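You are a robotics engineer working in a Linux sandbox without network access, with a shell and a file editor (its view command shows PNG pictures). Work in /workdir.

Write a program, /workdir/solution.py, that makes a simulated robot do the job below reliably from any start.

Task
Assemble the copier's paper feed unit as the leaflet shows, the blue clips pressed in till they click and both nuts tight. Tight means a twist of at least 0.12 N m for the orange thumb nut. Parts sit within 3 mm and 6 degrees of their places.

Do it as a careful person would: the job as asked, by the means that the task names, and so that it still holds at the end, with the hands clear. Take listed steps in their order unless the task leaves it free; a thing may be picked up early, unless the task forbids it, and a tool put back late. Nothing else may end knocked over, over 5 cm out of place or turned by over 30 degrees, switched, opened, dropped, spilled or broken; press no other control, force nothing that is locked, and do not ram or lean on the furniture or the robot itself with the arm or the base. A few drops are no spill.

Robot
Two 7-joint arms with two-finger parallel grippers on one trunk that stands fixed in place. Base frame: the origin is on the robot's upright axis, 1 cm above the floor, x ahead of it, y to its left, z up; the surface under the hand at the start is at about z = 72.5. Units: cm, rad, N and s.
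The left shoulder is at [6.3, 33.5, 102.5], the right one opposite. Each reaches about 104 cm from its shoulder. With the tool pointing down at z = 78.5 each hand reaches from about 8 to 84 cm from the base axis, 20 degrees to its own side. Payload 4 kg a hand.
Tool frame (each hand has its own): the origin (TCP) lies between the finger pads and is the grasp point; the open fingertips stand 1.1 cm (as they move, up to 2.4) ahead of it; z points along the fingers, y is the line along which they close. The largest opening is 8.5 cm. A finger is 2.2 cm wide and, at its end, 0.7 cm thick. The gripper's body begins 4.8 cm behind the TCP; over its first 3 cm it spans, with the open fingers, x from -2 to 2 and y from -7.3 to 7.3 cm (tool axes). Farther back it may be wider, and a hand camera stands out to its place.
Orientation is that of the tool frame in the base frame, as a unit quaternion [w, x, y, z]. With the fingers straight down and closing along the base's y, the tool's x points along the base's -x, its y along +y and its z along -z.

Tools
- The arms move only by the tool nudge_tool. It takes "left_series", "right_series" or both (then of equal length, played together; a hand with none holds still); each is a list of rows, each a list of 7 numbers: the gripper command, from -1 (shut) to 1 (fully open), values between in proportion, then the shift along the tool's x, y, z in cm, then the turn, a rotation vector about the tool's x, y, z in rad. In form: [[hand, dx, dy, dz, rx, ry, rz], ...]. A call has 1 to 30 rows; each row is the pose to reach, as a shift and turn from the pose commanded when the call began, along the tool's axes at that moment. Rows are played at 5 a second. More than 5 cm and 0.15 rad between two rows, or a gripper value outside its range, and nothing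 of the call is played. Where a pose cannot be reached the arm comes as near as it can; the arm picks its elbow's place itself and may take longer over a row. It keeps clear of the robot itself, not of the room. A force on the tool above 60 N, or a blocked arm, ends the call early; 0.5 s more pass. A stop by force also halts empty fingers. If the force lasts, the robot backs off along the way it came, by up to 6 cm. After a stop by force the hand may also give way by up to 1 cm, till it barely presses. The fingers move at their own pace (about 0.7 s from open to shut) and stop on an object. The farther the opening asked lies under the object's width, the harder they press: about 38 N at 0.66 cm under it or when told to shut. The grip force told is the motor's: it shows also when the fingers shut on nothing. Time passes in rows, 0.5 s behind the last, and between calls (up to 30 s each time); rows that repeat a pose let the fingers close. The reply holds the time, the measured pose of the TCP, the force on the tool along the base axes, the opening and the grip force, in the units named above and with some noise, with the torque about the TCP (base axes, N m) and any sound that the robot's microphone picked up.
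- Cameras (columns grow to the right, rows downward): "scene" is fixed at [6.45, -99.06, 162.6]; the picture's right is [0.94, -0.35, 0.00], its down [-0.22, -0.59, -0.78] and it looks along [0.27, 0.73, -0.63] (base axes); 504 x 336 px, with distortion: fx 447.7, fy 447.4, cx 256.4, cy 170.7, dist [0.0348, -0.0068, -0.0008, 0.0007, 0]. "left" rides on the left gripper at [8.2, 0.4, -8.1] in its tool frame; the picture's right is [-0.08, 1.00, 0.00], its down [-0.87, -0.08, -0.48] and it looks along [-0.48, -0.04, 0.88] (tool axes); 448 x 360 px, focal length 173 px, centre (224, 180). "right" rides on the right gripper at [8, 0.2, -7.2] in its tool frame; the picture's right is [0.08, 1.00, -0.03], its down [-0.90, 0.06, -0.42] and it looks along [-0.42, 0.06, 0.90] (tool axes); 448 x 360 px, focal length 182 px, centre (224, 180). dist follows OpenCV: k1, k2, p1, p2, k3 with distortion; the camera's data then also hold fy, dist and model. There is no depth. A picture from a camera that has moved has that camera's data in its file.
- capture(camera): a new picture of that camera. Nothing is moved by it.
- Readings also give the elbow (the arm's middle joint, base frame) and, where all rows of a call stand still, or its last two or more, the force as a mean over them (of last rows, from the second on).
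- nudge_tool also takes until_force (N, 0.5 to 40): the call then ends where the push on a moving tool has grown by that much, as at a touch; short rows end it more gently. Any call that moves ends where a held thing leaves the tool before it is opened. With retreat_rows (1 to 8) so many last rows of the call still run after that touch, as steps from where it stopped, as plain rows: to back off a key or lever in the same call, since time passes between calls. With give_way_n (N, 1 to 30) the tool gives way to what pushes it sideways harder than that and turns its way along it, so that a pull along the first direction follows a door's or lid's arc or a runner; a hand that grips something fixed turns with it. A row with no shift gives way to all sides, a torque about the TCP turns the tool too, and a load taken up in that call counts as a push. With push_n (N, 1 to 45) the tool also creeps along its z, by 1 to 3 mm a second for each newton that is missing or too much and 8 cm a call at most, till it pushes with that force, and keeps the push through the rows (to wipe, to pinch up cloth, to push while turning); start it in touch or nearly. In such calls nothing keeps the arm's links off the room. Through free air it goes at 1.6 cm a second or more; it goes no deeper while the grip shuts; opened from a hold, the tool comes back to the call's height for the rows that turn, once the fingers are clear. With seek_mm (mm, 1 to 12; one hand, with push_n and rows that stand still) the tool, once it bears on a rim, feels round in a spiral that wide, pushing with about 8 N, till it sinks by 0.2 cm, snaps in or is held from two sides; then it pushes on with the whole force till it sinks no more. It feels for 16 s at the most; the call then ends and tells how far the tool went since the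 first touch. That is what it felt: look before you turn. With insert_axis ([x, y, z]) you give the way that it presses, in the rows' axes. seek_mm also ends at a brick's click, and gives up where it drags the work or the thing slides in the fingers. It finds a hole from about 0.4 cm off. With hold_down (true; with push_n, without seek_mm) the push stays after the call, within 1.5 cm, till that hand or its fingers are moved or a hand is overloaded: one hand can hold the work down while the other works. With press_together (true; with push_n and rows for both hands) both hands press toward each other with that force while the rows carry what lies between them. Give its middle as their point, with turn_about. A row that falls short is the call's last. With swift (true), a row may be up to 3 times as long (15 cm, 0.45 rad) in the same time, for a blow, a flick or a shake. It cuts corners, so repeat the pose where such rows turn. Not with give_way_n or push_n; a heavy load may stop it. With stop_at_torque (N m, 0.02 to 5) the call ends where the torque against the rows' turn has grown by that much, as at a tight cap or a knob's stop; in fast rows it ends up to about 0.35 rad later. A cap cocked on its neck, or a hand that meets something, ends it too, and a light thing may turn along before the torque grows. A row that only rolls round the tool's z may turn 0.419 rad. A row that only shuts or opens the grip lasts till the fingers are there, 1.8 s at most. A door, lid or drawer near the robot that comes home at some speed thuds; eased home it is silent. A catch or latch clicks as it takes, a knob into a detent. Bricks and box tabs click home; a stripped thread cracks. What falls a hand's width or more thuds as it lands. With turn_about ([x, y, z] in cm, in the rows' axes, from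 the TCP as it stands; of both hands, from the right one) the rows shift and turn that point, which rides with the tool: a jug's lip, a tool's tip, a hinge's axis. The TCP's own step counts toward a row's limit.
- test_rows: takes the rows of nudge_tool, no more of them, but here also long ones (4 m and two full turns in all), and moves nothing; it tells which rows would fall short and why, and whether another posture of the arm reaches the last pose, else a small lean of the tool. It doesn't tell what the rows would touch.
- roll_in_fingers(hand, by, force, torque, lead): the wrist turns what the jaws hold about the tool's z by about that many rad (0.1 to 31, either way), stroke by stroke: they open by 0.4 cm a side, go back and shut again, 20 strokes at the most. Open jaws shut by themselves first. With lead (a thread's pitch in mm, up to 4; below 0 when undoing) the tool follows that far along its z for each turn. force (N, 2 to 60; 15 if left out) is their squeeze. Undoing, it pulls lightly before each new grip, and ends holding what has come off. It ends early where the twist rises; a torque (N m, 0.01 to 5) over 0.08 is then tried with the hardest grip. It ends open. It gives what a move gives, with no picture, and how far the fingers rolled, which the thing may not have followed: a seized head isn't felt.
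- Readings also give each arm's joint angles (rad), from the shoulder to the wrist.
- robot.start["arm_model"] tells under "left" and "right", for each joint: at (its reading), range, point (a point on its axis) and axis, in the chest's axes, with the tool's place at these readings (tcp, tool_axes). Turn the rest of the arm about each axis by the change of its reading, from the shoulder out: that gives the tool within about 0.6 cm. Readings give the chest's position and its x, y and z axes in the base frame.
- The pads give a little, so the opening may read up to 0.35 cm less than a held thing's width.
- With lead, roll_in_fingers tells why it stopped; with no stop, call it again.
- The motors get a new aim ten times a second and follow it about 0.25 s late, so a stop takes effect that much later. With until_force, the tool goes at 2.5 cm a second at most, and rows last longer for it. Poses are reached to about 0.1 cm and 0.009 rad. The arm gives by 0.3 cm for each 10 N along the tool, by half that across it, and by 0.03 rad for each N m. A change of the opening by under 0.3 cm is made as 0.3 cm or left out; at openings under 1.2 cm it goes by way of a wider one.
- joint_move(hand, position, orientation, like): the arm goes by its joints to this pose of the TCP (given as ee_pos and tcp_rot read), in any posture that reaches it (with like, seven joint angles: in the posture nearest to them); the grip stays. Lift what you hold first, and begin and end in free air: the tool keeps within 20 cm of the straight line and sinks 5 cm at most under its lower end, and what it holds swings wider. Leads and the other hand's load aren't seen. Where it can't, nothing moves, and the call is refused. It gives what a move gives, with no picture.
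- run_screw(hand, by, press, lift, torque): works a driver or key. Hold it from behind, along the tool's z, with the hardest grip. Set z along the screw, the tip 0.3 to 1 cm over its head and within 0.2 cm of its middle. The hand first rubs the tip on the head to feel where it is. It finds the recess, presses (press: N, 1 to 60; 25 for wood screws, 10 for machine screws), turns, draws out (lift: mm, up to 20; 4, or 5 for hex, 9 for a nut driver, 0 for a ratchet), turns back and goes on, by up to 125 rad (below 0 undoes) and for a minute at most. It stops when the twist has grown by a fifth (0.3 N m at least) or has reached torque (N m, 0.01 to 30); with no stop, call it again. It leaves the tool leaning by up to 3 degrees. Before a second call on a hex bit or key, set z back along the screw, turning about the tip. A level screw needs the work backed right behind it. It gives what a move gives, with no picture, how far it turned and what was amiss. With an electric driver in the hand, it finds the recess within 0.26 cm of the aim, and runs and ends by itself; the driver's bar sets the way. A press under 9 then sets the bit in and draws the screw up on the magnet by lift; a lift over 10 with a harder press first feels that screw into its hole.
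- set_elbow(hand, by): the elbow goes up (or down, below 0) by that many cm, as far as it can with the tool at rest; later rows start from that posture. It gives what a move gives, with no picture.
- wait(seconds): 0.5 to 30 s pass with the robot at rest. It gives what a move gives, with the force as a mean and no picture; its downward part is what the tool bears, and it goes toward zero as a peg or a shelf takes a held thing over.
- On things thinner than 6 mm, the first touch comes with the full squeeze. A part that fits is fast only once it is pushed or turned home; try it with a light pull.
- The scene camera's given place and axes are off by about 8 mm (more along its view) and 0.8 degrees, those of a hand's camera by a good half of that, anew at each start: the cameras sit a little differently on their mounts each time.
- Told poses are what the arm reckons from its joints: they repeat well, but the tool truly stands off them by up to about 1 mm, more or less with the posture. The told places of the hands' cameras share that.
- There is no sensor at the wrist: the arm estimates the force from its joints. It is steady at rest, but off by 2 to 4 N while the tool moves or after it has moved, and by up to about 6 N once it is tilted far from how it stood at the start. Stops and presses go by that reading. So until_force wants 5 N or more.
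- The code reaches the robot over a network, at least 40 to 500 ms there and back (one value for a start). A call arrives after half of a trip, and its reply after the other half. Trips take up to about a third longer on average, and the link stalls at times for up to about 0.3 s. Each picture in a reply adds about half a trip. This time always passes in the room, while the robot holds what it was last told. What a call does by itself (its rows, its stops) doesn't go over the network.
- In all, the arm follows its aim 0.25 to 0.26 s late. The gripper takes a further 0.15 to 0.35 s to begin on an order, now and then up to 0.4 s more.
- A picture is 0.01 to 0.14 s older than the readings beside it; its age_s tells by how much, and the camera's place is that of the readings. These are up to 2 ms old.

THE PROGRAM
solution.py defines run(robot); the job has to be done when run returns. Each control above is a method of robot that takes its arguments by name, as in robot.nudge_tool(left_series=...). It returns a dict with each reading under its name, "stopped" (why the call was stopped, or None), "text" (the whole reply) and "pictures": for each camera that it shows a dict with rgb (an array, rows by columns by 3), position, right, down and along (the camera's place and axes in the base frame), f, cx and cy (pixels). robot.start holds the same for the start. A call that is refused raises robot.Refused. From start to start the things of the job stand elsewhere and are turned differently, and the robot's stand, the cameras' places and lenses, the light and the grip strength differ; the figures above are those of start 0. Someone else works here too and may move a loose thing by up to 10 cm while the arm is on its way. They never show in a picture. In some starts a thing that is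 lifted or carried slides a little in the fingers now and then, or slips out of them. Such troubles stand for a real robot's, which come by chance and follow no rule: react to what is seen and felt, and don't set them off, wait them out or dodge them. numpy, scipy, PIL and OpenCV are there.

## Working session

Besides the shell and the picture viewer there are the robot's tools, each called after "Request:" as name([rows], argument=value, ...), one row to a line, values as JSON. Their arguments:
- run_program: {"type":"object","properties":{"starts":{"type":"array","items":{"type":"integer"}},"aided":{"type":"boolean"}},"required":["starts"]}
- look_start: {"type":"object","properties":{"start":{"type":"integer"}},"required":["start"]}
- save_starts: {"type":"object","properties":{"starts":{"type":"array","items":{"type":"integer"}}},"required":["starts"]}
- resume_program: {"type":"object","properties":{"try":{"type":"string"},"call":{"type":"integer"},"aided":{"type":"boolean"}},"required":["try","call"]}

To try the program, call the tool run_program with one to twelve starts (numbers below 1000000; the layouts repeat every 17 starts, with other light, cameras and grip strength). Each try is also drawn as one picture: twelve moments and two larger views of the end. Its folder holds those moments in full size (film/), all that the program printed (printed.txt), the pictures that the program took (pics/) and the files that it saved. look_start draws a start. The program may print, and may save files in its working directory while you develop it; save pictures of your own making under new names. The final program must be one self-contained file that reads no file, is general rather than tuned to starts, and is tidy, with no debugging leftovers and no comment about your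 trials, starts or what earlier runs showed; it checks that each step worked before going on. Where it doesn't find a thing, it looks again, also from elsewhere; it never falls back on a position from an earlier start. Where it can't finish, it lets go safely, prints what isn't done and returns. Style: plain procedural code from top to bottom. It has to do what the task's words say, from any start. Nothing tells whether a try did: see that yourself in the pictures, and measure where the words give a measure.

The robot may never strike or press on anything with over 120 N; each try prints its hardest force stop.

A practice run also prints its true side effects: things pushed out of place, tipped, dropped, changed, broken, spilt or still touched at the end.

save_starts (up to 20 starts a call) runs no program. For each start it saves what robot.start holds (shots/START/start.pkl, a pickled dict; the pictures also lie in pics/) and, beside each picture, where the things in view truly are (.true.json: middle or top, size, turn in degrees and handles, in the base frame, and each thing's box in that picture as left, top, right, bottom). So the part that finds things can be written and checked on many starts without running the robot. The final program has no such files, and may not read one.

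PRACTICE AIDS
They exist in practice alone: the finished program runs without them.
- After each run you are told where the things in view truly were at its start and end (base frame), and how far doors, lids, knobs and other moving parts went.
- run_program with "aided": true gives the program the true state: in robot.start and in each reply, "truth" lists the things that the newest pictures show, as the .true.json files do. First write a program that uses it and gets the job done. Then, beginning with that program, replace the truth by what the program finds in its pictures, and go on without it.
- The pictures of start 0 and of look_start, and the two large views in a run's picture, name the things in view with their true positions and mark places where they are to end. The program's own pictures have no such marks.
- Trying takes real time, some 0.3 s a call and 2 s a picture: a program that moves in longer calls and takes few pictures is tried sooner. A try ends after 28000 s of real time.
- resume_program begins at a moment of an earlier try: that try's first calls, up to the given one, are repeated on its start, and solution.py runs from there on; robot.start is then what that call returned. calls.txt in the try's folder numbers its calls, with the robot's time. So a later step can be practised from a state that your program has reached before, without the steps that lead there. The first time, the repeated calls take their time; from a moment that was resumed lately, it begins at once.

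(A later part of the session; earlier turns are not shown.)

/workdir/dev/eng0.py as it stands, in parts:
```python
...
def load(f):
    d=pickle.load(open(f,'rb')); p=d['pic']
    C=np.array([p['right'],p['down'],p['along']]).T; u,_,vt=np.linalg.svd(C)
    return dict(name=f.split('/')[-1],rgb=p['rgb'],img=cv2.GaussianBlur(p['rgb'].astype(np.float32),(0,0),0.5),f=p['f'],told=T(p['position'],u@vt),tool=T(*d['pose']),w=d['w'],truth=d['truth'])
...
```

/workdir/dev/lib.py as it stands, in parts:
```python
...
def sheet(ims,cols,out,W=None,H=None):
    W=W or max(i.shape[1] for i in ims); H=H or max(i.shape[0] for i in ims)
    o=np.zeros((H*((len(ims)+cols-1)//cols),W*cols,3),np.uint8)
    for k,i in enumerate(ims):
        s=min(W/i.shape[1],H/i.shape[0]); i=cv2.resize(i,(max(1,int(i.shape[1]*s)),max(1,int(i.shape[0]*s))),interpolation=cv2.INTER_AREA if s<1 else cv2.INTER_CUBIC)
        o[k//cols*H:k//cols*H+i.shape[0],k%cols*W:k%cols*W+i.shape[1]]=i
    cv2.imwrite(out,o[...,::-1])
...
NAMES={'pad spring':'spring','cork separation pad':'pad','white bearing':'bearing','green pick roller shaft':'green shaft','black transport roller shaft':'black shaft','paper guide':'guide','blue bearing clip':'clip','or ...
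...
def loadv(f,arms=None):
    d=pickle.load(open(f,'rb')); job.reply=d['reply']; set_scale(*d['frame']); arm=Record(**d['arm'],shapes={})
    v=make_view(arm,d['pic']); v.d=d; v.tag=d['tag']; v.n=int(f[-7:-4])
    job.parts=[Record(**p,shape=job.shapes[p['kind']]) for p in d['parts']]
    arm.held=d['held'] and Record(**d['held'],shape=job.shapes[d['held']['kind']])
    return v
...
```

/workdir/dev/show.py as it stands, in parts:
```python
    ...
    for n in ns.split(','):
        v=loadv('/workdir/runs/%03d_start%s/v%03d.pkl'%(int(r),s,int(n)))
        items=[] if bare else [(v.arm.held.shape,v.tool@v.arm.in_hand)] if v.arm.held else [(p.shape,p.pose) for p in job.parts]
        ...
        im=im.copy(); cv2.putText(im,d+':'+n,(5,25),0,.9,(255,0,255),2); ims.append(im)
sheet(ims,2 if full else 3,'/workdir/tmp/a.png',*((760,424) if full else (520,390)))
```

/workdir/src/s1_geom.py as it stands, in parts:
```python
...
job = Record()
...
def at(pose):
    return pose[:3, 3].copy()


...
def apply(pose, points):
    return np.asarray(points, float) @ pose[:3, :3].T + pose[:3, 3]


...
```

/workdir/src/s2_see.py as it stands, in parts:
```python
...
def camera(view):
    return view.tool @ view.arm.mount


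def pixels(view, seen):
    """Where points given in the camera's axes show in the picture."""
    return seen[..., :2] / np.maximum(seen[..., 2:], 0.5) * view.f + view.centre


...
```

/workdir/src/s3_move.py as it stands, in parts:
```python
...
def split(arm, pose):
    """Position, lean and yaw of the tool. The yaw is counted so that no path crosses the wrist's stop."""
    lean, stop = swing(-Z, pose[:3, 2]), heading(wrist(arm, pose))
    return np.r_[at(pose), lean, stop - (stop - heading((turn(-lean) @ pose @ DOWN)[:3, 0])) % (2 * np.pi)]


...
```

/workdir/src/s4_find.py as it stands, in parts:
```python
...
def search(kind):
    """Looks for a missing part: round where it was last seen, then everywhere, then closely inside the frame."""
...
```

```bash
cd /workdir/runs && for s in 0 8 16; do echo "-- $s"; grep -E "out of reach|stopped" 012_start$s/moves.txt | grep -v -E "touch|roll_" | cut -c1-290 | sed 's/hand out of reach, approached as far as the arm can//; s/(1 is at the shoulder)//'; grep -c " test " 012_start$s/moves.txt; done; grep " test " 012_start16/moves.txt | cut -c1-200 | head -8; python - <<'E'
import pickle,glob
d=pickle.load(open(glob.glob('/workdir/shots/0/start.pkl')[0],'rb'))
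for h in ('left','right'):
    m=d['arm_model'][h]; print(h); 
    for k in m: print(k, m[k])
E
```

```text
-- 0
598 903.7 r nudge 21  [ 6.55 -0.03  8.92] F [-1.1, -0.5, -1.8] w 2.79 0.1 {'right ': 'row 5 (row 5: joint 7 at its end ; short by 0.0 cm and 0.105 rad)'}
1194 1554.6 r nudge 18  [ -8.3  -12.01   6.05] F [0.3, -0.9, 0.8] w 1.81 38.1 {'right ': "row 11 (row 11: the arm would meet the robot's body; short by 0.1 cm and 0.122 rad)"}
1195 1555.7 r nudge 4  [ -8.23 -11.99   6.88] F [0.9, -0.5, 0.0] w 1.81 38.5 {'right ': "row 2 (row 2: the arm would meet the robot's body; short by 0.7 cm and 0.0 rad)"}
2
-- 8
702 1018.5 r nudge 21  [6.51 0.13 8.72] F [0.1, 0.2, -0.2] w 2.76 0.0 {'right ': 'row 4 (row 4: joint 7 at its end ; short by 0.0 cm and 0.087 rad)'}
839 1201.2 r nudge 8  [34.14  6.54  5.21] F [-0.2, -2.0, 0.5] w 0.0 69.6 {'stopped': 'stopped in row 8 (right hand): the held thing left the tool; the commanded pose is now the measured one'}
12
-- 16
444 680.7 l nudge 18  [ 10.74 -12.81   6.02] F [1.0, 1.2, 2.3] w 1.76 75.7 {'left ': 'row 14 (row 14: joint 7 at its end ; short by 0.1 cm and 0.105 rad)'}
445 683.1 l nudge 4  [ 10.56 -12.84   8.29] F [0.3, -0.1, 3.0] w 1.76 75.3 {'left ': 'row 4 (row 4: joint 7 at its end ; short by 0.8 cm and 0.035 rad)'}
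468 726.2 l nudge 18  [ 10.49 -12.6    5.83] F [1.0, 1.7, 2.9] w 1.76 75.9 {'left ': 'row 14 (row 14: joint 7 at its end ; short by 0.3 cm and 0.07 rad)'}
469 727.4 l nudge 4  [ 10.36 -12.62   6.78] F [1.2, 0.5, 3.1] w 1.76 76.2 {'left ': 'row 2 (row 2: joint 7 at its end ; short by 0.5 cm and 0.017 rad)'}
535 843.2 l nudge 18  [ 10.65 -12.55   6.02] F [1.7, 0.1, 0.3] w 1.76 75.7 {'left ': 'row 14 (row 14: joint 7 at its end ; short by 0.2 cm and 0.122 rad)'}
536 846.2 l nudge 4  [ 10.46 -12.45   8.29] F [0.4, 0.3, 0.6] w 1.76 75.8 {'left ': "row 4 (row 4: the arm would meet the robot's body; short by 0.7 cm and 0.035 rad)"}
559 891.3 l nudge 18  [ 10.73 -12.76   5.99] F [0.2, 0.3, 1.9] w 1.76 75.5 {'left ': 'row 14 (row 14: joint 7 at its end ; short by 0.1 cm and 0.07 rad)'}
560 892.7 l nudge 4  [ 10.73 -12.71   7.79] F [1.4, 0.0, 2.2] w 1.76 76.0 {'left ': 'row 3 (row 3: joint 7 at its end ; short by 0.5 cm and 0.017 rad)'}
865 1490.2 l nudge 21  [ 6.73 -0.21  9.11] F [1.2, -0.3, 1.0] w 2.8 0.1 {'left ': 'row 4 (row 4: joint 7 at its end ; short by 0.2 cm and 0.07 rad)'}
14
406 test left hand would fall short: row 7, 8 (row 7: joint 2, 7 at its end (1 is at the shoulder); short by 2.2 cm and 0.436 rad; another posture of the arm reaches the last pose
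407 test left hand would fall short: row 7, 8 (row 7: joint 2, 7 at its end (1 is at the shoulder); short by 2.2 cm and 0.436 rad; another posture of the arm reaches the last pose
408 test left hand would fall short: row 2, 3 (row 2: the arm would meet the robot's body; short by 3.0 cm and 0.035 rad; another posture of the arm reaches the last pose)
409 test left hand would fall short: row 2, 3 (row 2: the arm would meet the robot's body; short by 3.0 cm and 0.035 rad; another posture of the arm reaches the last pose)
410 test right hand would fall short: row 2, 3, 4, 5, 6 (row 2: joint 4 at its end (1 is at the shoulder); short by 22.3 cm and 0.524 rad; another posture of the arm reaches the l
411 test right hand would fall short: row 2, 3, 4, 5, 6 (row 2: joint 4 at its end (1 is at the shoulder); short by 22.3 cm and 0.524 rad; another posture of the arm reaches the l
412 test right hand would fall short: row 2, 3, 4, 5, 6, 7 (row 2: joint 4 at its end (1 is at the shoulder); short by 21.9 cm and 0.471 rad; another posture of the arm reaches th
413 test right hand would fall short: row 2, 3, 4, 5, 6, 7 (row 2: joint 4 at its end (1 is at the shoulder); short by 21.9 cm and 0.471 rad; another posture of the arm reaches th
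left
at [0.51766, 0.67178, 1.10148, 1.37218, -0.59341, 1.44775, -2.5789]
range [[-3.05433, 3.05433], [-2.19911, 2.19911], [-3.05433, 3.05433], [0.03491, 2.53073], [-3.05433, 3.05433], [-2.04204, 2.04204], [-3.05433, 3.05433]]
point [[6.0, 33.0, -12.84], [6.27, 33.47, 0.0], [17.96, 27.54, 16.47], [29.58, 20.59, 32.58], [47.35, 31.11, 29.69], [56.27, 36.68, 28.4], [56.3, 36.68, 11.66]]
axis [[0.0, 0.0, -1.0], [0.4948, 0.869, 0.0], [0.5408, -0.308, 0.7827], [-0.3828, 0.7385, 0.5551], [0.8409, 0.5273, -0.1216], [-0.5313, 0.8472, 0.0001], [0.0009, 0.0007, -1.0]]
slides [False, False, False, False, False, False, False]
tcp [56.31, 36.69, -2.55]
tool_axes [[-1.0, 0.0026, -0.0009], [0.0026, 1.0, 0.0007], [0.0009, 0.0007, -1.0]]
right
at [-0.31032, 0.53634, -0.90129, 1.51268, 0.42953, 1.30114, 2.5035]
range [[-3.05433, 3.05433], [-2.19911, 2.19911], [-3.05433, 3.05433], [0.03491, 2.53073], [-3.05433, 3.05433], [-2.04204, 2.04204], [-3.05433, 3.05433]]
point [[6.0, -33.0, -12.84], [5.84, -33.51, 0.0], [15.88, -37.4, 18.08], [25.82, -40.18, 36.42], [41.68, -27.71, 31.12], [49.87, -21.62, 28.3], [49.87, -21.62, 11.55]]
axis [[0.0, 0.0, 1.0], [0.3054, 0.9522, 0.0], [-0.4865, 0.1561, -0.8596], [-0.4523, 0.7968, 0.4007], [-0.7745, -0.5737, 0.2666], [-0.5954, 0.8035, -0.0008], [-0.0003, 0.0007, 1.0]]
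slides [False, False, False, False, False, False, False]
tcp [49.87, -21.63, -2.65]
tool_axes [[-1.0, 0.0003, -0.0003], [0.0003, 1.0, -0.0007], [0.0003, -0.0007, -1.0]]
```

```bash
cd /workdir/runs && awk '/== clip/{f=1} /== guide/{f=0} f' 012_start16/log.txt | grep -v -E " frame | hover | grip |stock|== " | cut -c1-175 | sed 's/  */ /g'
```

```text
611 c403 inspect clip 113 ([21.42, -15.47, 0.64], 1, 96, 3.3, 0.92, 'T[0.0, 0.0, 0.1] t96')
619 c414 plan move clip left 1.72 [1.231 0. 1.879] [-0. 0. 0. -3.634] [ 32.381 -10.732 75.72 -0. 0. 0. -4.712]
640 c422 hold 115 ([0.01, 0.0, 0.01], -0.0, 1.6, 0.85) ([-0.07, -0.0, 0.15], -0.01, 2.2, 0.89) T[0.1, 0.0, 0.1] t96
644 c424 lowered [-0.074 -0.084 -0.037]
658 c433 inspect clip 117 ([11.12, -11.18, 0.67], 1, 96, 3.3, 0.7, 'T[0.1, 0.1, 0.0] t96')
663 c437 plan move clip left 1.72 [-0.154 0. 2.88 ] [-0.9 0.013 0. -4.727] [ 30.246 -11.962 76.062 0. -0.78 0. -6.283]
681 c444 SETBACK the left hand fell short
687 c447 hold 119 ([0.02, -0.01, 0.01], -0.0, 1.5, 0.74) ([-0.26, -0.0, 0.47], -0.01, 2.2, 0.87) T[0.0, -0.0, -0.0] t94
691 c449 lowered [0.046 0.011 0.016]
705 c459 inspect clip 121 ([11.14, -11.21, 0.67], 1, 96, 3.5, 0.75, 'T[0.1, 0.1, 0.0] t96')
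710 c461 plan move clip left 1.72 [-0.201 0. 2.83 ] [-1. -0.011 0. -4.701] [ 30.445 -11.962 76.197 -0. -0.68 0. -6.283]
726 c468 SETBACK the left hand fell short
732 c471 hold 123 ([0.02, 0.01, 0.02], -0.0, 1.4, 0.57) ([-0.08, 0.0, 0.28], -0.14, 3.0, 0.92) SLID T[0.0, 0.1, 0.2] t90
736 c473 lowered [ 0.005 -0.048 -0.17 ]
749 c482 inspect clip 125 ([-7.27, -16.94, 0.76], 1, 96, 5.2, 0.74, 'T[0.0, 0.0, -0.0] t96')
749 c483 plan move clip left 1.72 [0.146 0. 2.95 ] [ 0.857 -0.276 0. -1.882] [35.278 10.378 76.323 -0.552 0.552 0. -2.356]
767 c491 hold 127 ([0.01, -0.0, 0.01], -0.0, 2.0, 0.73) ([0.02, -0.0, 0.11], 0.09, 1.8, 0.69) T[-0.1, -0.0, -0.1] t1
771 c493 lowered [ 0.006 -0.031 0.002]
780 c501 inspect clip 129 ([-9.87, -11.09, 1.02], 0, 0, 3.0, 0.82, 'T[0.0, 0.0, -0.1] t0')
780 c502 plan fit left [0. 0. 2.443] [ 0. -0. 0. -5.519] [ 0. -0. 0. -4.784]
796 c510 hold 131 ([-0.01, -0.0, -0.01], -0.0, 1.5, 0.63) ([-0.24, -0.0, 0.23], -0.04, 2.2, 0.87) T[0.0, 0.2, -0.1] t0
798 c512 hold 132 ([-0.01, 0.0, -0.0], -0.0, 1.2, 0.69) ([-0.11, 0.0, 0.1], -0.04, 1.6, 0.9) T[0.0, 0.1, -0.0] t0
802 c514 lowered [ 0.018 -0.014 0.237]
805 c515 push 25 
808 c516 push 45 snap
812 c519 sits clip 133 [-0.043 0.036 0.003] 1.96 0.82 T[0.0, 0.1, 0.0] t0
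822 c526 inspect clip 135 ([11.13, -11.22, 0.68], 1, 96, 3.7, 0.78, 'T[0.1, 0.1, 0.0] t96')
826 c528 plan move clip left 1.72 [-0.201 0. 2.83 ] [-1. 0.007 0. -4.72 ] [ 30.445 -11.962 76.197 0. -0.68 0. -6.283]
843 c535 SETBACK the left hand fell short
850 c538 hold 137 ([0.02, -0.0, 0.02], -0.0, 1.5, 0.46) ([-0.23, -0.0, 0.38], -0.1, 2.2, 0.7) T[0.1, -0.1, -0.1] t95
854 c540 lowered [0.013 0.004 0.01 ]
869 c550 inspect clip 139 ([11.15, -11.28, 0.61], 1, 96, 3.6, 0.74, 'T[0.1, 0.1, 0.1] t96')
874 c552 plan move clip left 1.72 [-0.154 0. 2.88 ] [-0.899 -0.031 0. -4.678] [ 30.246 -11.962 76.062 0. -0.78 0. -6.283]
891 c559 SETBACK the left hand fell short
896 c562 hold 141 ([0.01, 0.0, 0.01], 0.0, 1.6, 0.71) ([-0.12, -0.0, 0.26], -0.11, 2.6, 0.88) T[-0.0, -0.0, 0.1] t92
901 c564 lowered [-0.036 0.005 0.023]
912 c573 inspect clip 143 ([-5.39, 10.44, 0.7], 1, 96, 5.0, 0.75, 'T[0.1, -0.0, 0.0] t96')
918 c575 plan move clip right 1.72 [0.146 0. 3.02 ] [ 0.857 -0.275 0. -1.881] [55.47 0.402 76.373 0.78 -0. 0. -4.712]
937 c584 hold 145 ([0.01, -0.0, 0.01], -0.0, 0.4, 0.36) ([-0.59, -0.0, -0.64], 0.1, 2.2, 0.53) SLID T[0.1, -0.0, -0.9] t1
941 c586 lowered [-0.02 0.035 0.941]
942 c587 lowered [-0.02 -0.015 0.941]
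958 c596 inspect clip 147 ([-5.18, 10.99, 0.99], 0, 0, 3.0, 0.74, 'T[0.0, -0.0, -0.1] t0')
958 c597 plan fit left [0. 0. 2.443] [ 0. -0. 0. -4.76] [ 0. -0. 0. -4.784]
973 c605 hold 149 ([0.01, -0.0, 0.01], -0.0, 1.7, 0.75) ([-0.05, -0.0, 0.11], -0.05, 2.1, 0.86) T[0.0, -0.0, 0.0] t0
975 c607 hold 150 ([0.0, 0.0, 0.0], -0.0, 1.1, 0.81) ([-0.04, 0.0, 0.08], -0.04, 1.2, 0.85) T[0.0, 0.1, -0.1] t0
979 c609 lowered [ 0.062 -0.015 0.194]
982 c610 push 25 
985 c611 push 45 snap
989 c614 sits clip 151 [ 0.012 0.026 -0.014] 2.27 0.9 T[0.1, -0.0, 0.0] t0
999 c621 inspect clip 153 ([11.13, -11.38, 0.73], 1, 96, 3.1, 0.78, 'T[0.1, 0.1, -0.0] t96')
1005 c627 plan move clip right 1.72 [0.146 0. 3.02 ] [-0.9 -0.027 0. -4.683] [ 30.952 -10.534 76.373 -0.552 -0.552 0. -0.785]
1028 c636 hold 155 ([0.01, -0.0, 0.01], -0.0, 2.0, 0.59) ([-0.47, 0.0, 0.78], 0.07, 2.9, 0.85) T[-0.0, -0.0, -0.1] t1
1032 c638 lowered [0.006 0.033 0.042]
1043 c646 inspect clip 157 ([11.08, -11.0, 0.98], 0, 0, 2.2, 0.77, 'T[0.0, 0.0, -0.1] t0')
1043 c647 plan fit right [-0. 0. 2.443] [ 0. -0. 0. -0.804] [ 0. -0. 0. -1.642]
1060 c655 hold 159 ([0.0, -0.0, 0.0], -0.0, 0.5, 0.76) ([1.02, -0.0, -1.02], 0.14, 1.3, 0.4) T[-0.0, 0.0, -0.0] t0
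1062 c657 hold 160 ([0.0, 0.0, 0.0], -0.0, 0.8, 0.79) ([-0.04, 0.0, 0.06], -0.01, 0.9, 0.79) T[0.0, 0.0, 0.0] t0
1065 c659 lowered [0.044 0.031 0.649]
1068 c660 ring 0.06 [0.054 0.011 0.619] [-2.5 3.2 3.5]
1071 c661 ring 0.1 [0.064 0.001 0.619] [-2.6 3.6 3.5]
1074 c662 ring 0.14 [0.074 0.001 0.609] [-3.6 3.5 3.7]
1076 c663 ring 0.18 [ 0.074 -0.019 0.599] [-2.7 3.8 2.5]
1079 c664 ring 0.23 [ 0.084 -0.049 0.579] [-3.5 3.3 3.4]
1082 c666 lowered [ 0.074 -0.059 0.599]
1085 c667 ring 0.28 [ 0.094 -0.079 0.569] [-3.4 2.1 4.4]
1088 c670 hold 161 ([-0.0, -0.0, -0.0], -0.0, 0.6, 0.75) ([-0.04, -0.0, 0.04], -0.01, 0.7, 0.82) T[-0.0, -0.0, 0.0] t0
1090 c672 hold 162 ([-0.0, 0.0, 0.0], -0.0, 0.4, 0.85) ([-0.56, 0.0, -0.26], 0.21, 0.1, 0.34) T[-0.0, -0.0, 0.0] t0
1093 c674 lowered [0.024 0.017 0.619]
1096 c675 ring 0.06 [0.034 0.017 0.589] [-0.8 2.6 4.7]
1099 c676 ring 0.1 [ 0.034 -0.003 0.589] [-1. 3.9 4.6]
1102 c677 ring 0.14 [ 0.044 -0.013 0.589] [-2.5 4.6 4.9]
1104 c678 ring 0.18 [ 0.044 -0.013 0.589] [-1.8 3.1 3.9]
1107 c679 ring 0.23 [ 0.064 -0.033 0.609] [-5.8 3.4 4.6]
1110 c680 ring 0.28 [ 0.074 -0.063 0.609] [-6.8 2.1 5.6]
1112 c681 SETBACK the clip did not go in
1116 c684 hold 163 ([-0.01, 0.0, -0.0], -0.0, 1.5, 0.74) ([-0.09, 0.0, 0.1], -0.06, 2.2, 0.91) T[0.0, 0.0, -0.0] t0
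1120 c686 lowered [ 0.05 0.023 -0.006]
1132 c695 inspect clip 165 ([11.1, -10.94, 1.08], 0, 0, 2.4, 0.79, 'T[0.1, 0.1, -0.2] t0')
1132 c696 plan fit right [ 0. -0. 2.443] [ 0. -0. 0. -0.804] [-0. 0. 0. -1.642]
1148 c704 hold 167 ([0.01, -0.0, 0.01], -0.0, 0.1, 0.57) ([0.9, -0.0, -0.82], 0.12, 1.4, 0.44) T[-0.0, 0.0, -0.1] t0
1151 c706 hold 168 ([0.01, -0.0, 0.01], -0.0, 0.6, 0.75) ([-0.07, -0.0, 0.14], -0.03, 0.6, 0.85) T[0.0, -0.0, -0.1] t0
1154 c708 lowered [ 0.055 -0.01 0.638]
1157 c709 ring 0.06 [ 0.065 -0. 0.608] [-1.1 1.9 2.8]
1160 c710 ring 0.1 [ 0.075 -0. 0.608] [-0.9 1.2 3.3]
1162 c711 ring 0.14 [ 0.075 -0.01 0.608] [-2.2 0.8 3.9]
1165 c712 ring 0.18 [ 0.085 -0.04 0.608] [-3.1 1.9 2.6]
1168 c713 ring 0.23 [ 0.095 -0.06 0.608] [-5.4 3.1 6. ]
1171 c714 ring 0.28 [ 0.065 -0.06 0.598] [-6.5 1.5 6.1]
1174 c717 hold 169 ([0.01, -0.0, 0.01], -0.0, 0.3, 0.79) ([0.92, -0.0, -0.88], 0.14, 1.4, 0.45) T[-0.1, -0.0, -0.1] t0
1174 c717 SETBACK the clip sits badly in the fingers
1178 c720 hold 170 ([-0.0, -0.0, -0.0], -0.0, 1.6, 0.78) ([0.9, 0.0, -1.2], -0.41, 3.0, 0.65) T[0.0, -0.1, -0.1] t0
1183 c722 lowered [ 0.027 -0.013 -0.004]
1199 c732 inspect clip 172 ([-23.92, 13.52, 0.65], 1, 96, 3.9, 0.8, 'T[0.1, -0.0, 0.1] t96')
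1199 c733 plan move clip left 1.72 [1.231 0. 1.879] [-0. -0. 0. -2.66] [55.827 6.179 75.72 -0. 0. 0. -1.571]
1215 c741 hold 174 ([0.02, -0.0, 0.02], -0.0, 2.9, 0.91) ([-0.08, -0.01, 0.14], -0.04, 3.5, 0.98) T[0.0, -0.0, 0.0] t95
1219 c743 lowered [ 0.049 -0. 0.003]
1229 c751 inspect clip 176 ([-10.01, 10.97, 0.64], 1, 96, 4.6, 0.72, 'T[-0.0, -0.0, 0.1] t96')
1234 c753 plan move clip right 1.72 [-0.154 0. 2.88 ] [ 0.9 -0.004 0. -1.575] [55.756 4.277 76.062 0.78 -0. 0. -4.712]
1253 c762 hold 178 ([0.01, 0.0, 0.01], -0.0, 0.2, 0.32) ([-0.29, -0.0, 0.58], 0.07, 1.6, 0.6) SLID T[0.0, -0.7, 0.2] t2
1258 c764 lowered [ 0.015 -0.033 -0.052]
1273 c773 inspect clip 180 ([-8.42, 11.06, 0.95], 0, 0, 3.3, 0.79, 'T[0.0, -0.0, -0.0] t0')
1278 c775 plan fit right [-0. 0. 2.443] [-0. -0. 0. -1.571] [ 0. -0. 0. -1.642]
1293 c783 hold 182 ([0.02, 0.0, 0.02], -0.0, 0.5, 0.56) ([0.02, 0.0, 0.08], -0.03, 1.0, 0.86) T[0.1, 0.1, -0.0] t0
1295 c785 hold 183 ([0.02, -0.0, 0.01], -0.0, 0.5, 0.81) ([0.1, -0.0, -0.08], -0.04, 0.7, 0.86) T[-0.0, 0.0, -0.0] t0
1299 c787 lowered [0.012 0.039 0.113]
1302 c788 push 25 
1305 c789 push 45 snap
1309 c792 sits clip 184 [ 0.062 -0.016 -0.013] 2.46 0.68 T[0.1, -0.0, 0.0] t0
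1316 c798 inspect clip 186 ([11.09, -10.91, 0.99], 0, 0, 2.6, 0.77, 'T[0.0, 0.1, -0.1] t0')
1316 c799 plan fit right [ 0. -0. 2.443] [ 0. -0. 0. -0.82] [-0. 0. 0. -1.642]
1332 c807 hold 188 ([0.01, -0.0, 0.01], -0.0, 0.2, 0.76) ([0.76, -0.0, -0.67], 0.13, 1.1, 0.41) T[0.0, 0.0, -0.1] t0
1334 c809 hold 189 ([0.01, -0.0, 0.01], -0.0, 0.7, 0.87) ([-0.03, -0.0, 0.08], -0.01, 0.8, 0.85) T[-0.0, -0.0, -0.0] t0
1337 c811 lowered [ 0.044 -0.036 0.644]
1340 c812 ring 0.06 [ 0.054 -0.026 0.474] [ 0.4 4.6 -0.3]
1343 c814 lowered [0.004 0.024 0.234]
1346 c815 push 25 
1349 c816 push 45 snap
1353 c819 sits clip 190 [ 0.035 -0.077 0.02 ] 2.92 0.77 T[0.1, -0.0, 0.0] t0
```

```bash
cd /workdir/dev && cat > crop.py <<'E'
from lib import *
# crop.py kind r run:n,n ... : crops round the (last known / held) part of that kind
ims=[]; kind=sys.argv[1]; r=float(sys.argv[2])
for a in sys.argv[3:]:
    d,ns=a.split(':'); R,s=d.split('_')
    for n in ns.split(','):
        v=loadv('/workdir/runs/%03d_start%s/v%03d.pkl'%(int(R),s,int(n)))
        P=[at(v.tool@v.arm.in_hand)] if v.arm.held else [at(p.pose) for p in job.parts if p.kind==kind]
        S=apply(inv(camera(v)),P); uv=pixels(v,S); k=norm(uv-v.centre,axis=1).argmin(); h=r*v.f/S[k,2]
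        M=np.array([[-h/100,0,uv[k,0]+h],[0,-h/100,uv[k,1]+h]]); im=cv2.warpAffine(np.asarray(v.d['pic']['rgb']),M,(200,200),flags=cv2.INTER_CUBIC|cv2.WARP_INVERSE_MAP)
        cv2.putText(im,d+':'+n,(3,14),0,.5,(255,0,255),1); ims.append(im)
sheet(ims,min(len(ims),7),'/workdir/tmp/a.png')
E
python crop.py spring 2.2 12_2:35,36,37,38,39,47 12_5:35,36,38 12_13:29,30,31,32,37,38,44 12_0:36,37,38,39 12_8:35,36,37,38 12_16:35,36,37,38; grep -h -E "stock spring" ../runs/012_*/log.txt; grep -h hold ../runs/012_*/log.txt | grep -v SLID | python -c "
import sys,re
for l in sys.stdin:
    m=re.search(r'T\[(.*?)\] t(\d+)',l)
    if m and (max(abs(float(x)) for x in m[1].split(','))>0.2 or 2<int(m[2])<85): print(l[:170].strip())"
```

```text
96 c104 stock spring [2.8, 0.5, 1.7] 0
83 c86 stock spring [2.5, 1.8, 1.9] 0
165 c121 stock spring [1.7, 3.7, 2.8] 0
122 c104 stock spring [3.3, 0.8, 0.8] 0
90 c104 stock spring [2.8, 2.5, 0.8] 0
465 c371 stock spring [1.7, 0.0, 2.2] 0
90 c104 stock spring [2.0, 1.1, 3.1] 0
89 c104 stock spring [2.4, 0.9, 0.4] 0
414 c301 hold 80 ([-0.02, -0.0, -0.01], 0.0, 10.6, 0.57) ([0.33, 0.02, -0.51], 0.04, 6.6, 0.47)  T[0.0, 0.1, -0.0] t9
415 c303 hold 81 ([-0.04, 0.01, 0.01], -0.0, 13.2, 0.61) ([0.12, 0.01, -0.09], 0.0, 10.6, 0.61)  T[0.0, 0.1, 0.1] t9
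446 c324 hold 86 ([0.03, 0.0, 0.0], 0.0, 11.9, 0.72) ([0.32, 0.01, -0.25], 0.01, 9.2, 0.65)  T[-0.0, 0.1, 0.0] t9
448 c326 hold 87 ([0.01, -0.0, -0.01], 0.0, 13.9, 0.74) ([0.02, -0.0, -0.06], 0.01, 14.1, 0.79)  T[-0.0, 0.0, -0.0] t9
959 c619 hold 149 ([-0.0, 0.0, -0.0], 0.0, -4.0, 0.03) ([-0.56, 0.0, 0.43], 0.91, -2.3, 0.06)  T[14.3, 12.6, 4.4] t0
1070 c677 hold 157 ([-0.0, 0.0, -0.0], 0.0, -4.2, 0.06) ([-0.69, -0.0, -0.08], 0.83, -2.1, 0.12)  T[-5.6, -12.9, 4.4] t0
525 c350 hold 101 ([-0.02, 0.0, 0.01], 0.0, 11.0, 0.58) ([-0.08, -0.0, 0.01], 0.01, 13.0, 0.64)  T[0.1, 0.1, -0.1] t10
527 c352 hold 102 ([-0.02, -0.0, 0.01], 0.0, 11.5, 0.59) ([-0.03, -0.0, -0.02], 0.01, 11.9, 0.62)  T[0.0, 0.1, -0.1] t10
558 c367 hold 103 ([-0.03, 0.0, 0.0], -0.0, 13.3, 0.64) ([-0.03, 0.0, -0.01], -0.0, 13.5, 0.65)  T[0.1, 0.1, -0.1] t10
559 c369 hold 104 ([-0.01, 0.0, -0.0], -0.0, 13.2, 0.63) ([-0.1, 0.0, 0.04], -0.0, 16.7, 0.66)  T[0.0, 0.1, -0.1] t10
594 c390 hold 109 ([0.01, 0.0, 0.01], 0.0, 10.4, 0.75) ([0.02, 0.0, 0.03], 0.01, 10.7, 0.74)  T[-0.0, 0.1, -0.1] t10
596 c392 hold 110 ([0.0, -0.0, 0.01], 0.0, 12.4, 0.75) ([0.0, -0.0, 0.03], 0.0, 12.1, 0.73)  T[0.0, 0.1, -0.1] t9
1796 c1004 hold 221 ([-0.0, -0.0, -0.0], 0.0, -3.8, 0.17) ([0.68, 0.0, -0.66], 0.85, -1.6, 0.21)  T[-0.4, 13.7, -1.3] t90
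353 c280 hold 72 ([-0.0, 0.0, -0.0], 0.0, 0.8, 0.42) ([-0.45, 0.0, 0.78], 0.56, 1.9, 0.46)  T[0.1, 0.1, 0.3] t180
362 c286 hold 74 ([0.0, 0.0, 0.0], -0.0, -1.5, 0.23) ([0.56, 0.0, -0.25], 0.89, 2.2, 0.33)  T[0.2, -0.3, -0.9] t135
445 c348 hold 86 ([0.0, -0.0, 0.0], -0.0, -0.2, 0.52) ([0.65, 0.0, -0.82], -0.55, 0.8, 0.57)  T[-0.1, -0.3, 0.4] t90
358 c289 hold 80 ([-0.0, 0.0, 0.01], -0.0, 14.4, 0.65) ([0.01, 0.0, 0.05], -0.0, 14.5, 0.66)  T[-0.0, 0.0, -0.0] t9
359 c291 hold 81 ([0.0, 0.0, 0.01], -0.0, 15.2, 0.62) ([0.02, 0.0, 0.04], -0.0, 15.6, 0.63)  T[0.0, 0.0, -0.0] t9
388 c312 hold 86 ([0.01, -0.0, -0.0], 0.0, 11.7, 0.77) ([0.01, -0.0, -0.03], 0.0, 11.4, 0.78)  T[0.0, -0.1, -0.1] t9
390 c314 hold 87 ([0.01, -0.0, -0.01], 0.0, 12.7, 0.74) ([0.0, -0.0, -0.02], 0.0, 12.6, 0.76)  T[0.0, 0.0, -0.0] t9
642 c490 hold 124 ([0.01, -0.0, 0.01], -0.0, 1.1, 0.43) ([-0.31, -0.0, 0.52], 0.07, 1.9, 0.58)  T[-0.0, 0.0, 0.0] t3
824 c613 hold 146 ([-0.0, 0.0, -0.0], 0.0, 1.0, 0.8) ([-0.08, 0.0, 0.04], 0.08, 1.4, 0.74)  T[-0.0, -0.1, -0.2] t3
897 c660 hold 156 ([-0.01, -0.01, 0.01], -0.0, 11.6, 0.68) ([-0.02, -0.01, 0.16], -0.03, 12.9, 0.74)  T[-0.0, 0.1, -0.4] t0
898 c662 hold 157 ([-0.0, -0.01, 0.01], -0.0, 12.5, 0.59) ([-0.02, -0.0, 0.29], 0.0, 15.5, 0.86)  T[-0.0, -0.0, -0.3] t0
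922 c675 hold 159 ([-0.0, -0.0, 0.01], -0.0, 14.5, 0.64) ([-0.01, -0.0, 0.24], -0.0, 15.5, 0.85)  T[-0.0, -0.0, -0.3] t0
1071 c723 hold 166 ([-0.0, 0.0, -0.0], 0.0, -3.9, 0.07) ([-0.6, -0.0, 0.65], -0.63, -3.1, 0.0)  T[18.6, -5.1, 4.2] t0
1468 c1033 hold 235 ([0.0, -0.0, 0.0], -0.0, -4.2, 0.1) ([-0.26, 0.0, 0.65], -0.63, -3.3, 0.06)  T[-5.5, 22.3, 4.3] t0
```

View /workdir/tmp/a.png

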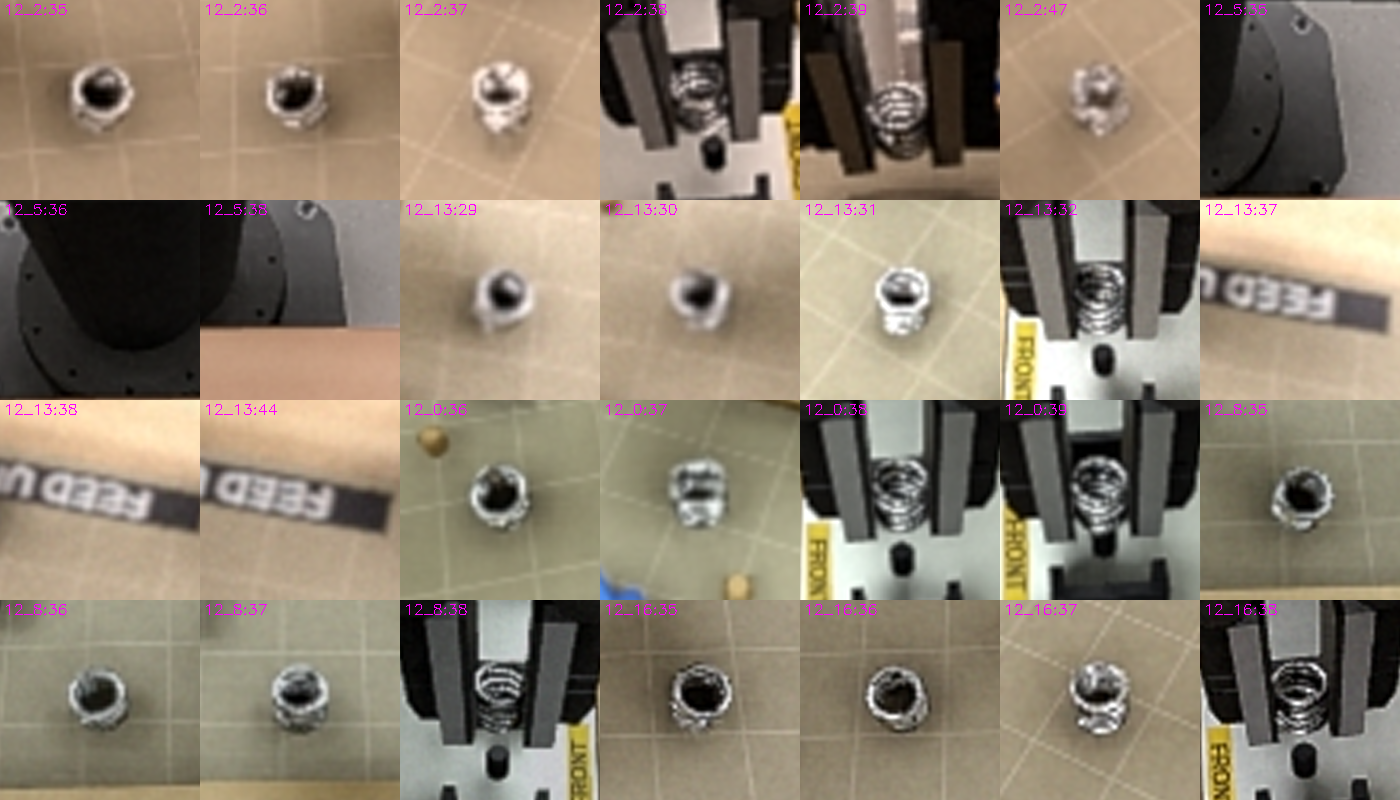

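```bash
cd /workdir/runs && awk '/== bearing/{f=1} /== green/{f=0} /== guide/{f=1} /== nut/{f=0} f' 012_start8/log.txt | grep -v -E " frame |stock|== " | cut -c1-175 | sed 's/  */ /g' | sed -n '15,200p' | cut -d' ' -f2-
```

```text
c190 lowered [-0.033 -0.025 0.011]
c193 sits bearing 58 [-0.025 -0.039 -0.004] 3.26 0.97 T[-0.0, -0.0, 0.0] t0
c199 inspect bearing 60 ([-4.04, -19.48, 0.21], 2, 90, 8.7, 0.79, 'T[0.0, -0.0, -0.0] t90')
c201 plan move bearing right 2.1 [-0.163 0. 2.478] [-0.285 -0.47 0. -0.545] [ 39.342 -15.006 76.207 1.021 -0. 0. -1.571]
c203 hover 61 [-0.134 0.043 -0.001] 0.96 0.8
c206 grip 2.12 2.1 86.5
c209 hold 62 ([0.0, -0.0, 0.01], 0.0, 5.8, 0.94) ([-0.14, 0.0, 0.19], 0.01, 5.8, 0.92) T[-0.0, 0.0, -0.2] t1
c211 lowered [-0.072 -0.098 0.156]
c219 inspect bearing 64 ([10.0, -11.08, 0.83], 0, 0, 6.3, 0.76, 'T[0.0, -0.0, 0.1] t0')
c220 plan fit right [-0. 0. 2.066] [ 0. 0. -0. -3.147] [ 0. -0. 0. -3.062]
c222 hover 65 [-0.024 -0.007 -0. ] 0.92 0.99
c225 grip 1.44 1.44 86.3
c228 hold 66 ([0.0, -0.0, -0.0], -0.0, 3.7, 0.85) ([0.04, -0.0, -0.06], -0.0, 3.7, 0.87) T[-0.0, -0.0, 0.0] t1
c230 hold 67 ([0.0, 0.0, 0.0], -0.0, 4.0, 0.85) ([-0.05, 0.0, 0.07], 0.0, 4.2, 0.87) T[0.1, -0.1, -0.0] t1
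c232 lowered [-0.017 -0.023 -0.002]
c235 sits bearing 68 [ 0.025 -0.025 -0.027] 2.51 0.89 T[0.1, -0.1, 0.0] t0
c241 inspect bearing 70 ([21.92, -9.69, 0.83], 0, 0, 6.7, 0.82, 'T[0.0, -0.0, 0.1] t0')
c245 plan fit left [ 0. -0. 2.066] [ 0. -0. 0. -3.519] [-0. 0. 0. -3.062]
c246 SETBACK the left hand fell short
c254 inspect bearing 72 ([21.91, -9.72, 0.81], 0, 0, 7.1, 0.8, 'T[0.0, -0.1, 0.1] t0')
c258 plan fit left [ 0. -0. 2.066] [ 0. -0. 0. -3.521] [-0. 0. 0. -3.062]
c260 hover 73 [-0.031 -0.018 -0. ] 0.92 0.95
c263 grip 1.44 1.44 86.8
c266 hold 74 ([-0.03, 0.01, -0.03], 0.0, 4.4, 0.91) ([-0.03, 0.01, -0.05], 0.01, 4.5, 0.94) T[0.0, 0.0, 0.1] t0
c268 hold 75 ([-0.01, -0.0, -0.01], 0.0, 4.9, 0.98) ([0.01, -0.0, -0.03], 0.01, 5.1, 0.95) T[0.1, -0.0, 0.0] t0
c270 lowered [-0.006 -0.05 -0.001]
c273 sits bearing 76 [ 0.011 -0.068 -0.012] 2.96 0.96 T[0.0, -0.1, 0.0] t0
c651 inspect guide 154 ([-23.44, 1.96, 1.44], 0, 0, 39.0, 0.89, 'T[-0.0, 0.0, -0.1] t0')
c652 plan fit left [-0. 0. 2.37] [ 0. 0. -0. -4.632] [-0. -0. 0. -4.633]
c654 hover 155 [-0.005 -0.036 -0.001] 0.97 0.73
c657 grip 0.36 0.36 82.5
c660 hold 156 ([-0.01, -0.01, 0.01], -0.0, 11.6, 0.68) ([-0.02, -0.01, 0.16], -0.03, 12.9, 0.74) T[-0.0, 0.1, -0.4] t0
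c662 hold 157 ([-0.0, -0.01, 0.01], -0.0, 12.5, 0.59) ([-0.02, -0.0, 0.29], 0.0, 15.5, 0.86) T[-0.0, -0.0, -0.3] t0
c664 lowered [ 0.058 -0.029 0.293]
c665 ring 0.06 [ 0.068 -0.039 0.283] [-1. 2.8 6.4]
c666 ring 0.1 [ 0.068 -0.049 0.273] [0.8 1.2 6.4]
c667 ring 0.14 [ 0.088 -0.059 0.273] [-0.6 3.1 6.2]
c668 ring 0.18 [ 0.078 -0.059 0.263] [-0.5 0.1 3.3]
c669 ring 0.23 [ 0.078 -0.059 0.263] [-1.8 1.3 5.2]
c670 ring 0.28 [ 0.078 -0.049 0.253] [-2.3 2.3 4.7]
c673 hold 158 ([-0.01, 0.01, 0.01], -0.0, 11.4, 0.74) ([-0.03, 0.01, 0.23], -0.0, 14.1, 0.9) T[0.0, 0.0, -0.2] t0
c675 hold 159 ([-0.0, -0.0, 0.01], -0.0, 14.5, 0.64) ([-0.01, -0.0, 0.24], -0.0, 15.5, 0.85) T[-0.0, -0.0, -0.3] t0
c677 lowered [ 0.042 -0.035 0.244]
c680 sits guide 160 [ 0.112 -0.039 0.018] 24.25 0.91 T[0.2, -0.1, 0.0] t0
```

```bash
cd /workdir/dev && awk '$1>=246 && $1<=248' ../runs/012_start8/moves.txt | cut -c1-200; awk '$1>=372 && $1<=377 || $1>=756 && $1<=759' ../runs/012_start0/moves.txt | cut -c1-200; grep -E " c(37[0-9]|38[0-9]|75[0-9]) " ../runs/012_start0/log.txt | cut -c1-150; cat > t_slide.py <<'E'
from lib import *
for d in sys.argv[1:]:
    prev=False; o=[]
    for f in sorted(glob.glob(d+'/v*.pkl')):
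        D=pickle.load(open(f,'rb')); h=D['held']
        if h and not prev:
            v=loadv(f); p=v.arm.held; mid=apply(v.tool@v.arm.in_hand,(p.shape.low+p.shape.high)/2)
            ts=[t for t in D['truth'] if NAMES.get(t['name'])==p.kind and norm(t['centre']-mid)<3]
            if ts:
                e=v.tool[:3,:3].T@(ts[0]['centre']-mid); o.append(e)
                tilt=np.degrees(np.arccos((v.tool@v.arm.in_hand)[2,2]))
                if abs(e).max()>.17 or (abs(tilt-ts[0]['tilt'])>2.5 and 'shaft' not in p.kind): print(d[-8:],v.n,p.kind,e.round(2),'%.0f'%tilt,ts[0]['tilt'])
        prev=bool(h)
    if o: print(d,len(o),np.median(o,0))
E
python t_slide.py ../runs/012_start*
```

```text
246 296.3 l nudge 18  [22.02 -9.15  8.15] F [-1.3, 0.7, 2.1] w 8.52 0.0 
247 298.5 l nudge 4  [21.99 -9.28 11.09] F [-0.3, 0.8, 3.6] w 8.52 0.1 
248 303.3 l nudge 17  [-52.33  -1.53  26.62] F [-0.6, 0.7, 0.7] w 8.52 0.1 
372 523.5 l nudge 3  [-12.05 -10.43   5.68] F [0.4, 0.1, 1.0] w 2.72 0.2 
373 525.1 l nudge 5 {'until_force': 8} [-12.02 -10.44   3.23] F [-0.7, 0.8, 1.6] w 2.72 0.0 
374 526.8 l nudge 2  [-12.03 -10.44   3.24] F [-0.9, 1.1, 1.3] w 0.0 27.9 
375 528.4 l nudge 2  [-12.03 -10.44   3.25] F [-0.9, 1.2, 1.4] w 2.68 0.0 
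376 530.0 l nudge 4  [-12.03 -10.4    6.29] F [-0.7, -0.4, 1.1] w 2.68 0.1 
756 1150.1 l nudge 5 {'until_force': 8} [-6.93 -8.52  2.64] F [-1.4, -2.6, 1.6] w 2.89 0.2 
757 1151.8 l nudge 2  [-6.94 -8.29  3.  ] F [0.8, 0.7, 9.1] w 1.63 38.0 
758 1152.8 l nudge 2  [-6.89 -8.53  4.14] F [-0.1, -2.4, 0.7] w 1.23 37.7 
759 1154.3 l nudge 4  [-6.92 -8.51  7.1 ] F [0.3, -2.9, -0.2] w 1.23 38.2 
521 c371 hover 95 [-0.035  0.055 -0.   ] 0.88 0.7
527 c374 grip 0.0 1.7 27.9
528 c375 SETBACK the fingers missed the clip
530 c376 == clip cpu 49
534 c382 inspect clip 97 ([-12.26, -9.83, 0.44], 0, 14, -4.3, 0.33, 'T[-2.1, -6.7, 0.3] t96')
534 c382 SETBACK the clip is not where it was
536 c383 == clip cpu 49
541 c389 inspect clip 99 ([-5.71, -12.8, 0.53], 1, 96, 3.7, 0.72, 'T[0.1, 0.1, 0.2] t96')
1139 c751 inspect nut 179 ([-5.64, -9.35, 0.79], 2, 180, 4.5, 0.72, 'T[-0.0, 0.0, -0.1] t180')
1139 c752 plan move nut left 1.92 [-0.152 -0.     2.368] [-0.468  0.289  0.    -2.123] [39.627  9.263 75.433 -1.021 -0.     0.    -4.712]
1146 c754 hover 180 [ 0.051  0.141 -0.   ] 0.88 0.96
1152 c757 grip 1.63 1.92 38.0
1153 c758 SETBACK the nut slipped
2_start0 38 spring [-0.06 -0.01 -0.21] 0 0
2_start0 101 clip [ 0.29 -0.01 -0.16] 0 6
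2_start0 125 clip [ 0.18 -0.01  0.05] 0 0
../runs/012_start0 22 [-0.003 -0.036 -0.011]
../runs/012_start13 2 [ 0.01   0.034 -0.075]
_start16 44 pad [ 0.19  0.03 -0.09] 0 0
_start16 50 bearing [ 0.17 -0.05  0.01] 0 0
_start16 123 clip [ 0.05 -0.01  0.07] 96 90
_start16 141 clip [ 0.09  0.02 -0.04] 96 92
../runs/012_start16 28 [ 0.034 -0.017  0.03 ]
2_start2 43 spring [ 0.1   0.03 -0.25] 0 0
2_start2 59 spring [-0.15  0.06 -0.64] 90 90
2_start2 63 spring [ 0.02  0.08 -0.06] 0 177
2_start2 67 spring [-0.06  0.11 -0.13] 0 180
2_start2 72 spring [ 0.11  0.06 -0.3 ] 0 180
2_start2 78 spring [ 0.03  0.08 -0.24] 90 90
2_start2 82 spring [0.71 0.03 0.18] 0 89
2_start2 86 spring [ 0.32  0.06 -0.4 ] 90 90
../runs/012_start2 10 [ 0.075  0.059 -0.197]
2_start8 96 clip [ 0.14 -0.04 -0.02] 0 6
2_start8 124 clip [ 0.   -0.01 -0.03] 0 3
2_start8 138 clip [ 0.23 -0.02 -0.01] 0 9
2_start8 156 guide [-0.07 -0.    0.38] 0 0
../runs/012_start8 28 [ 0.001 -0.002 -0.008]
```

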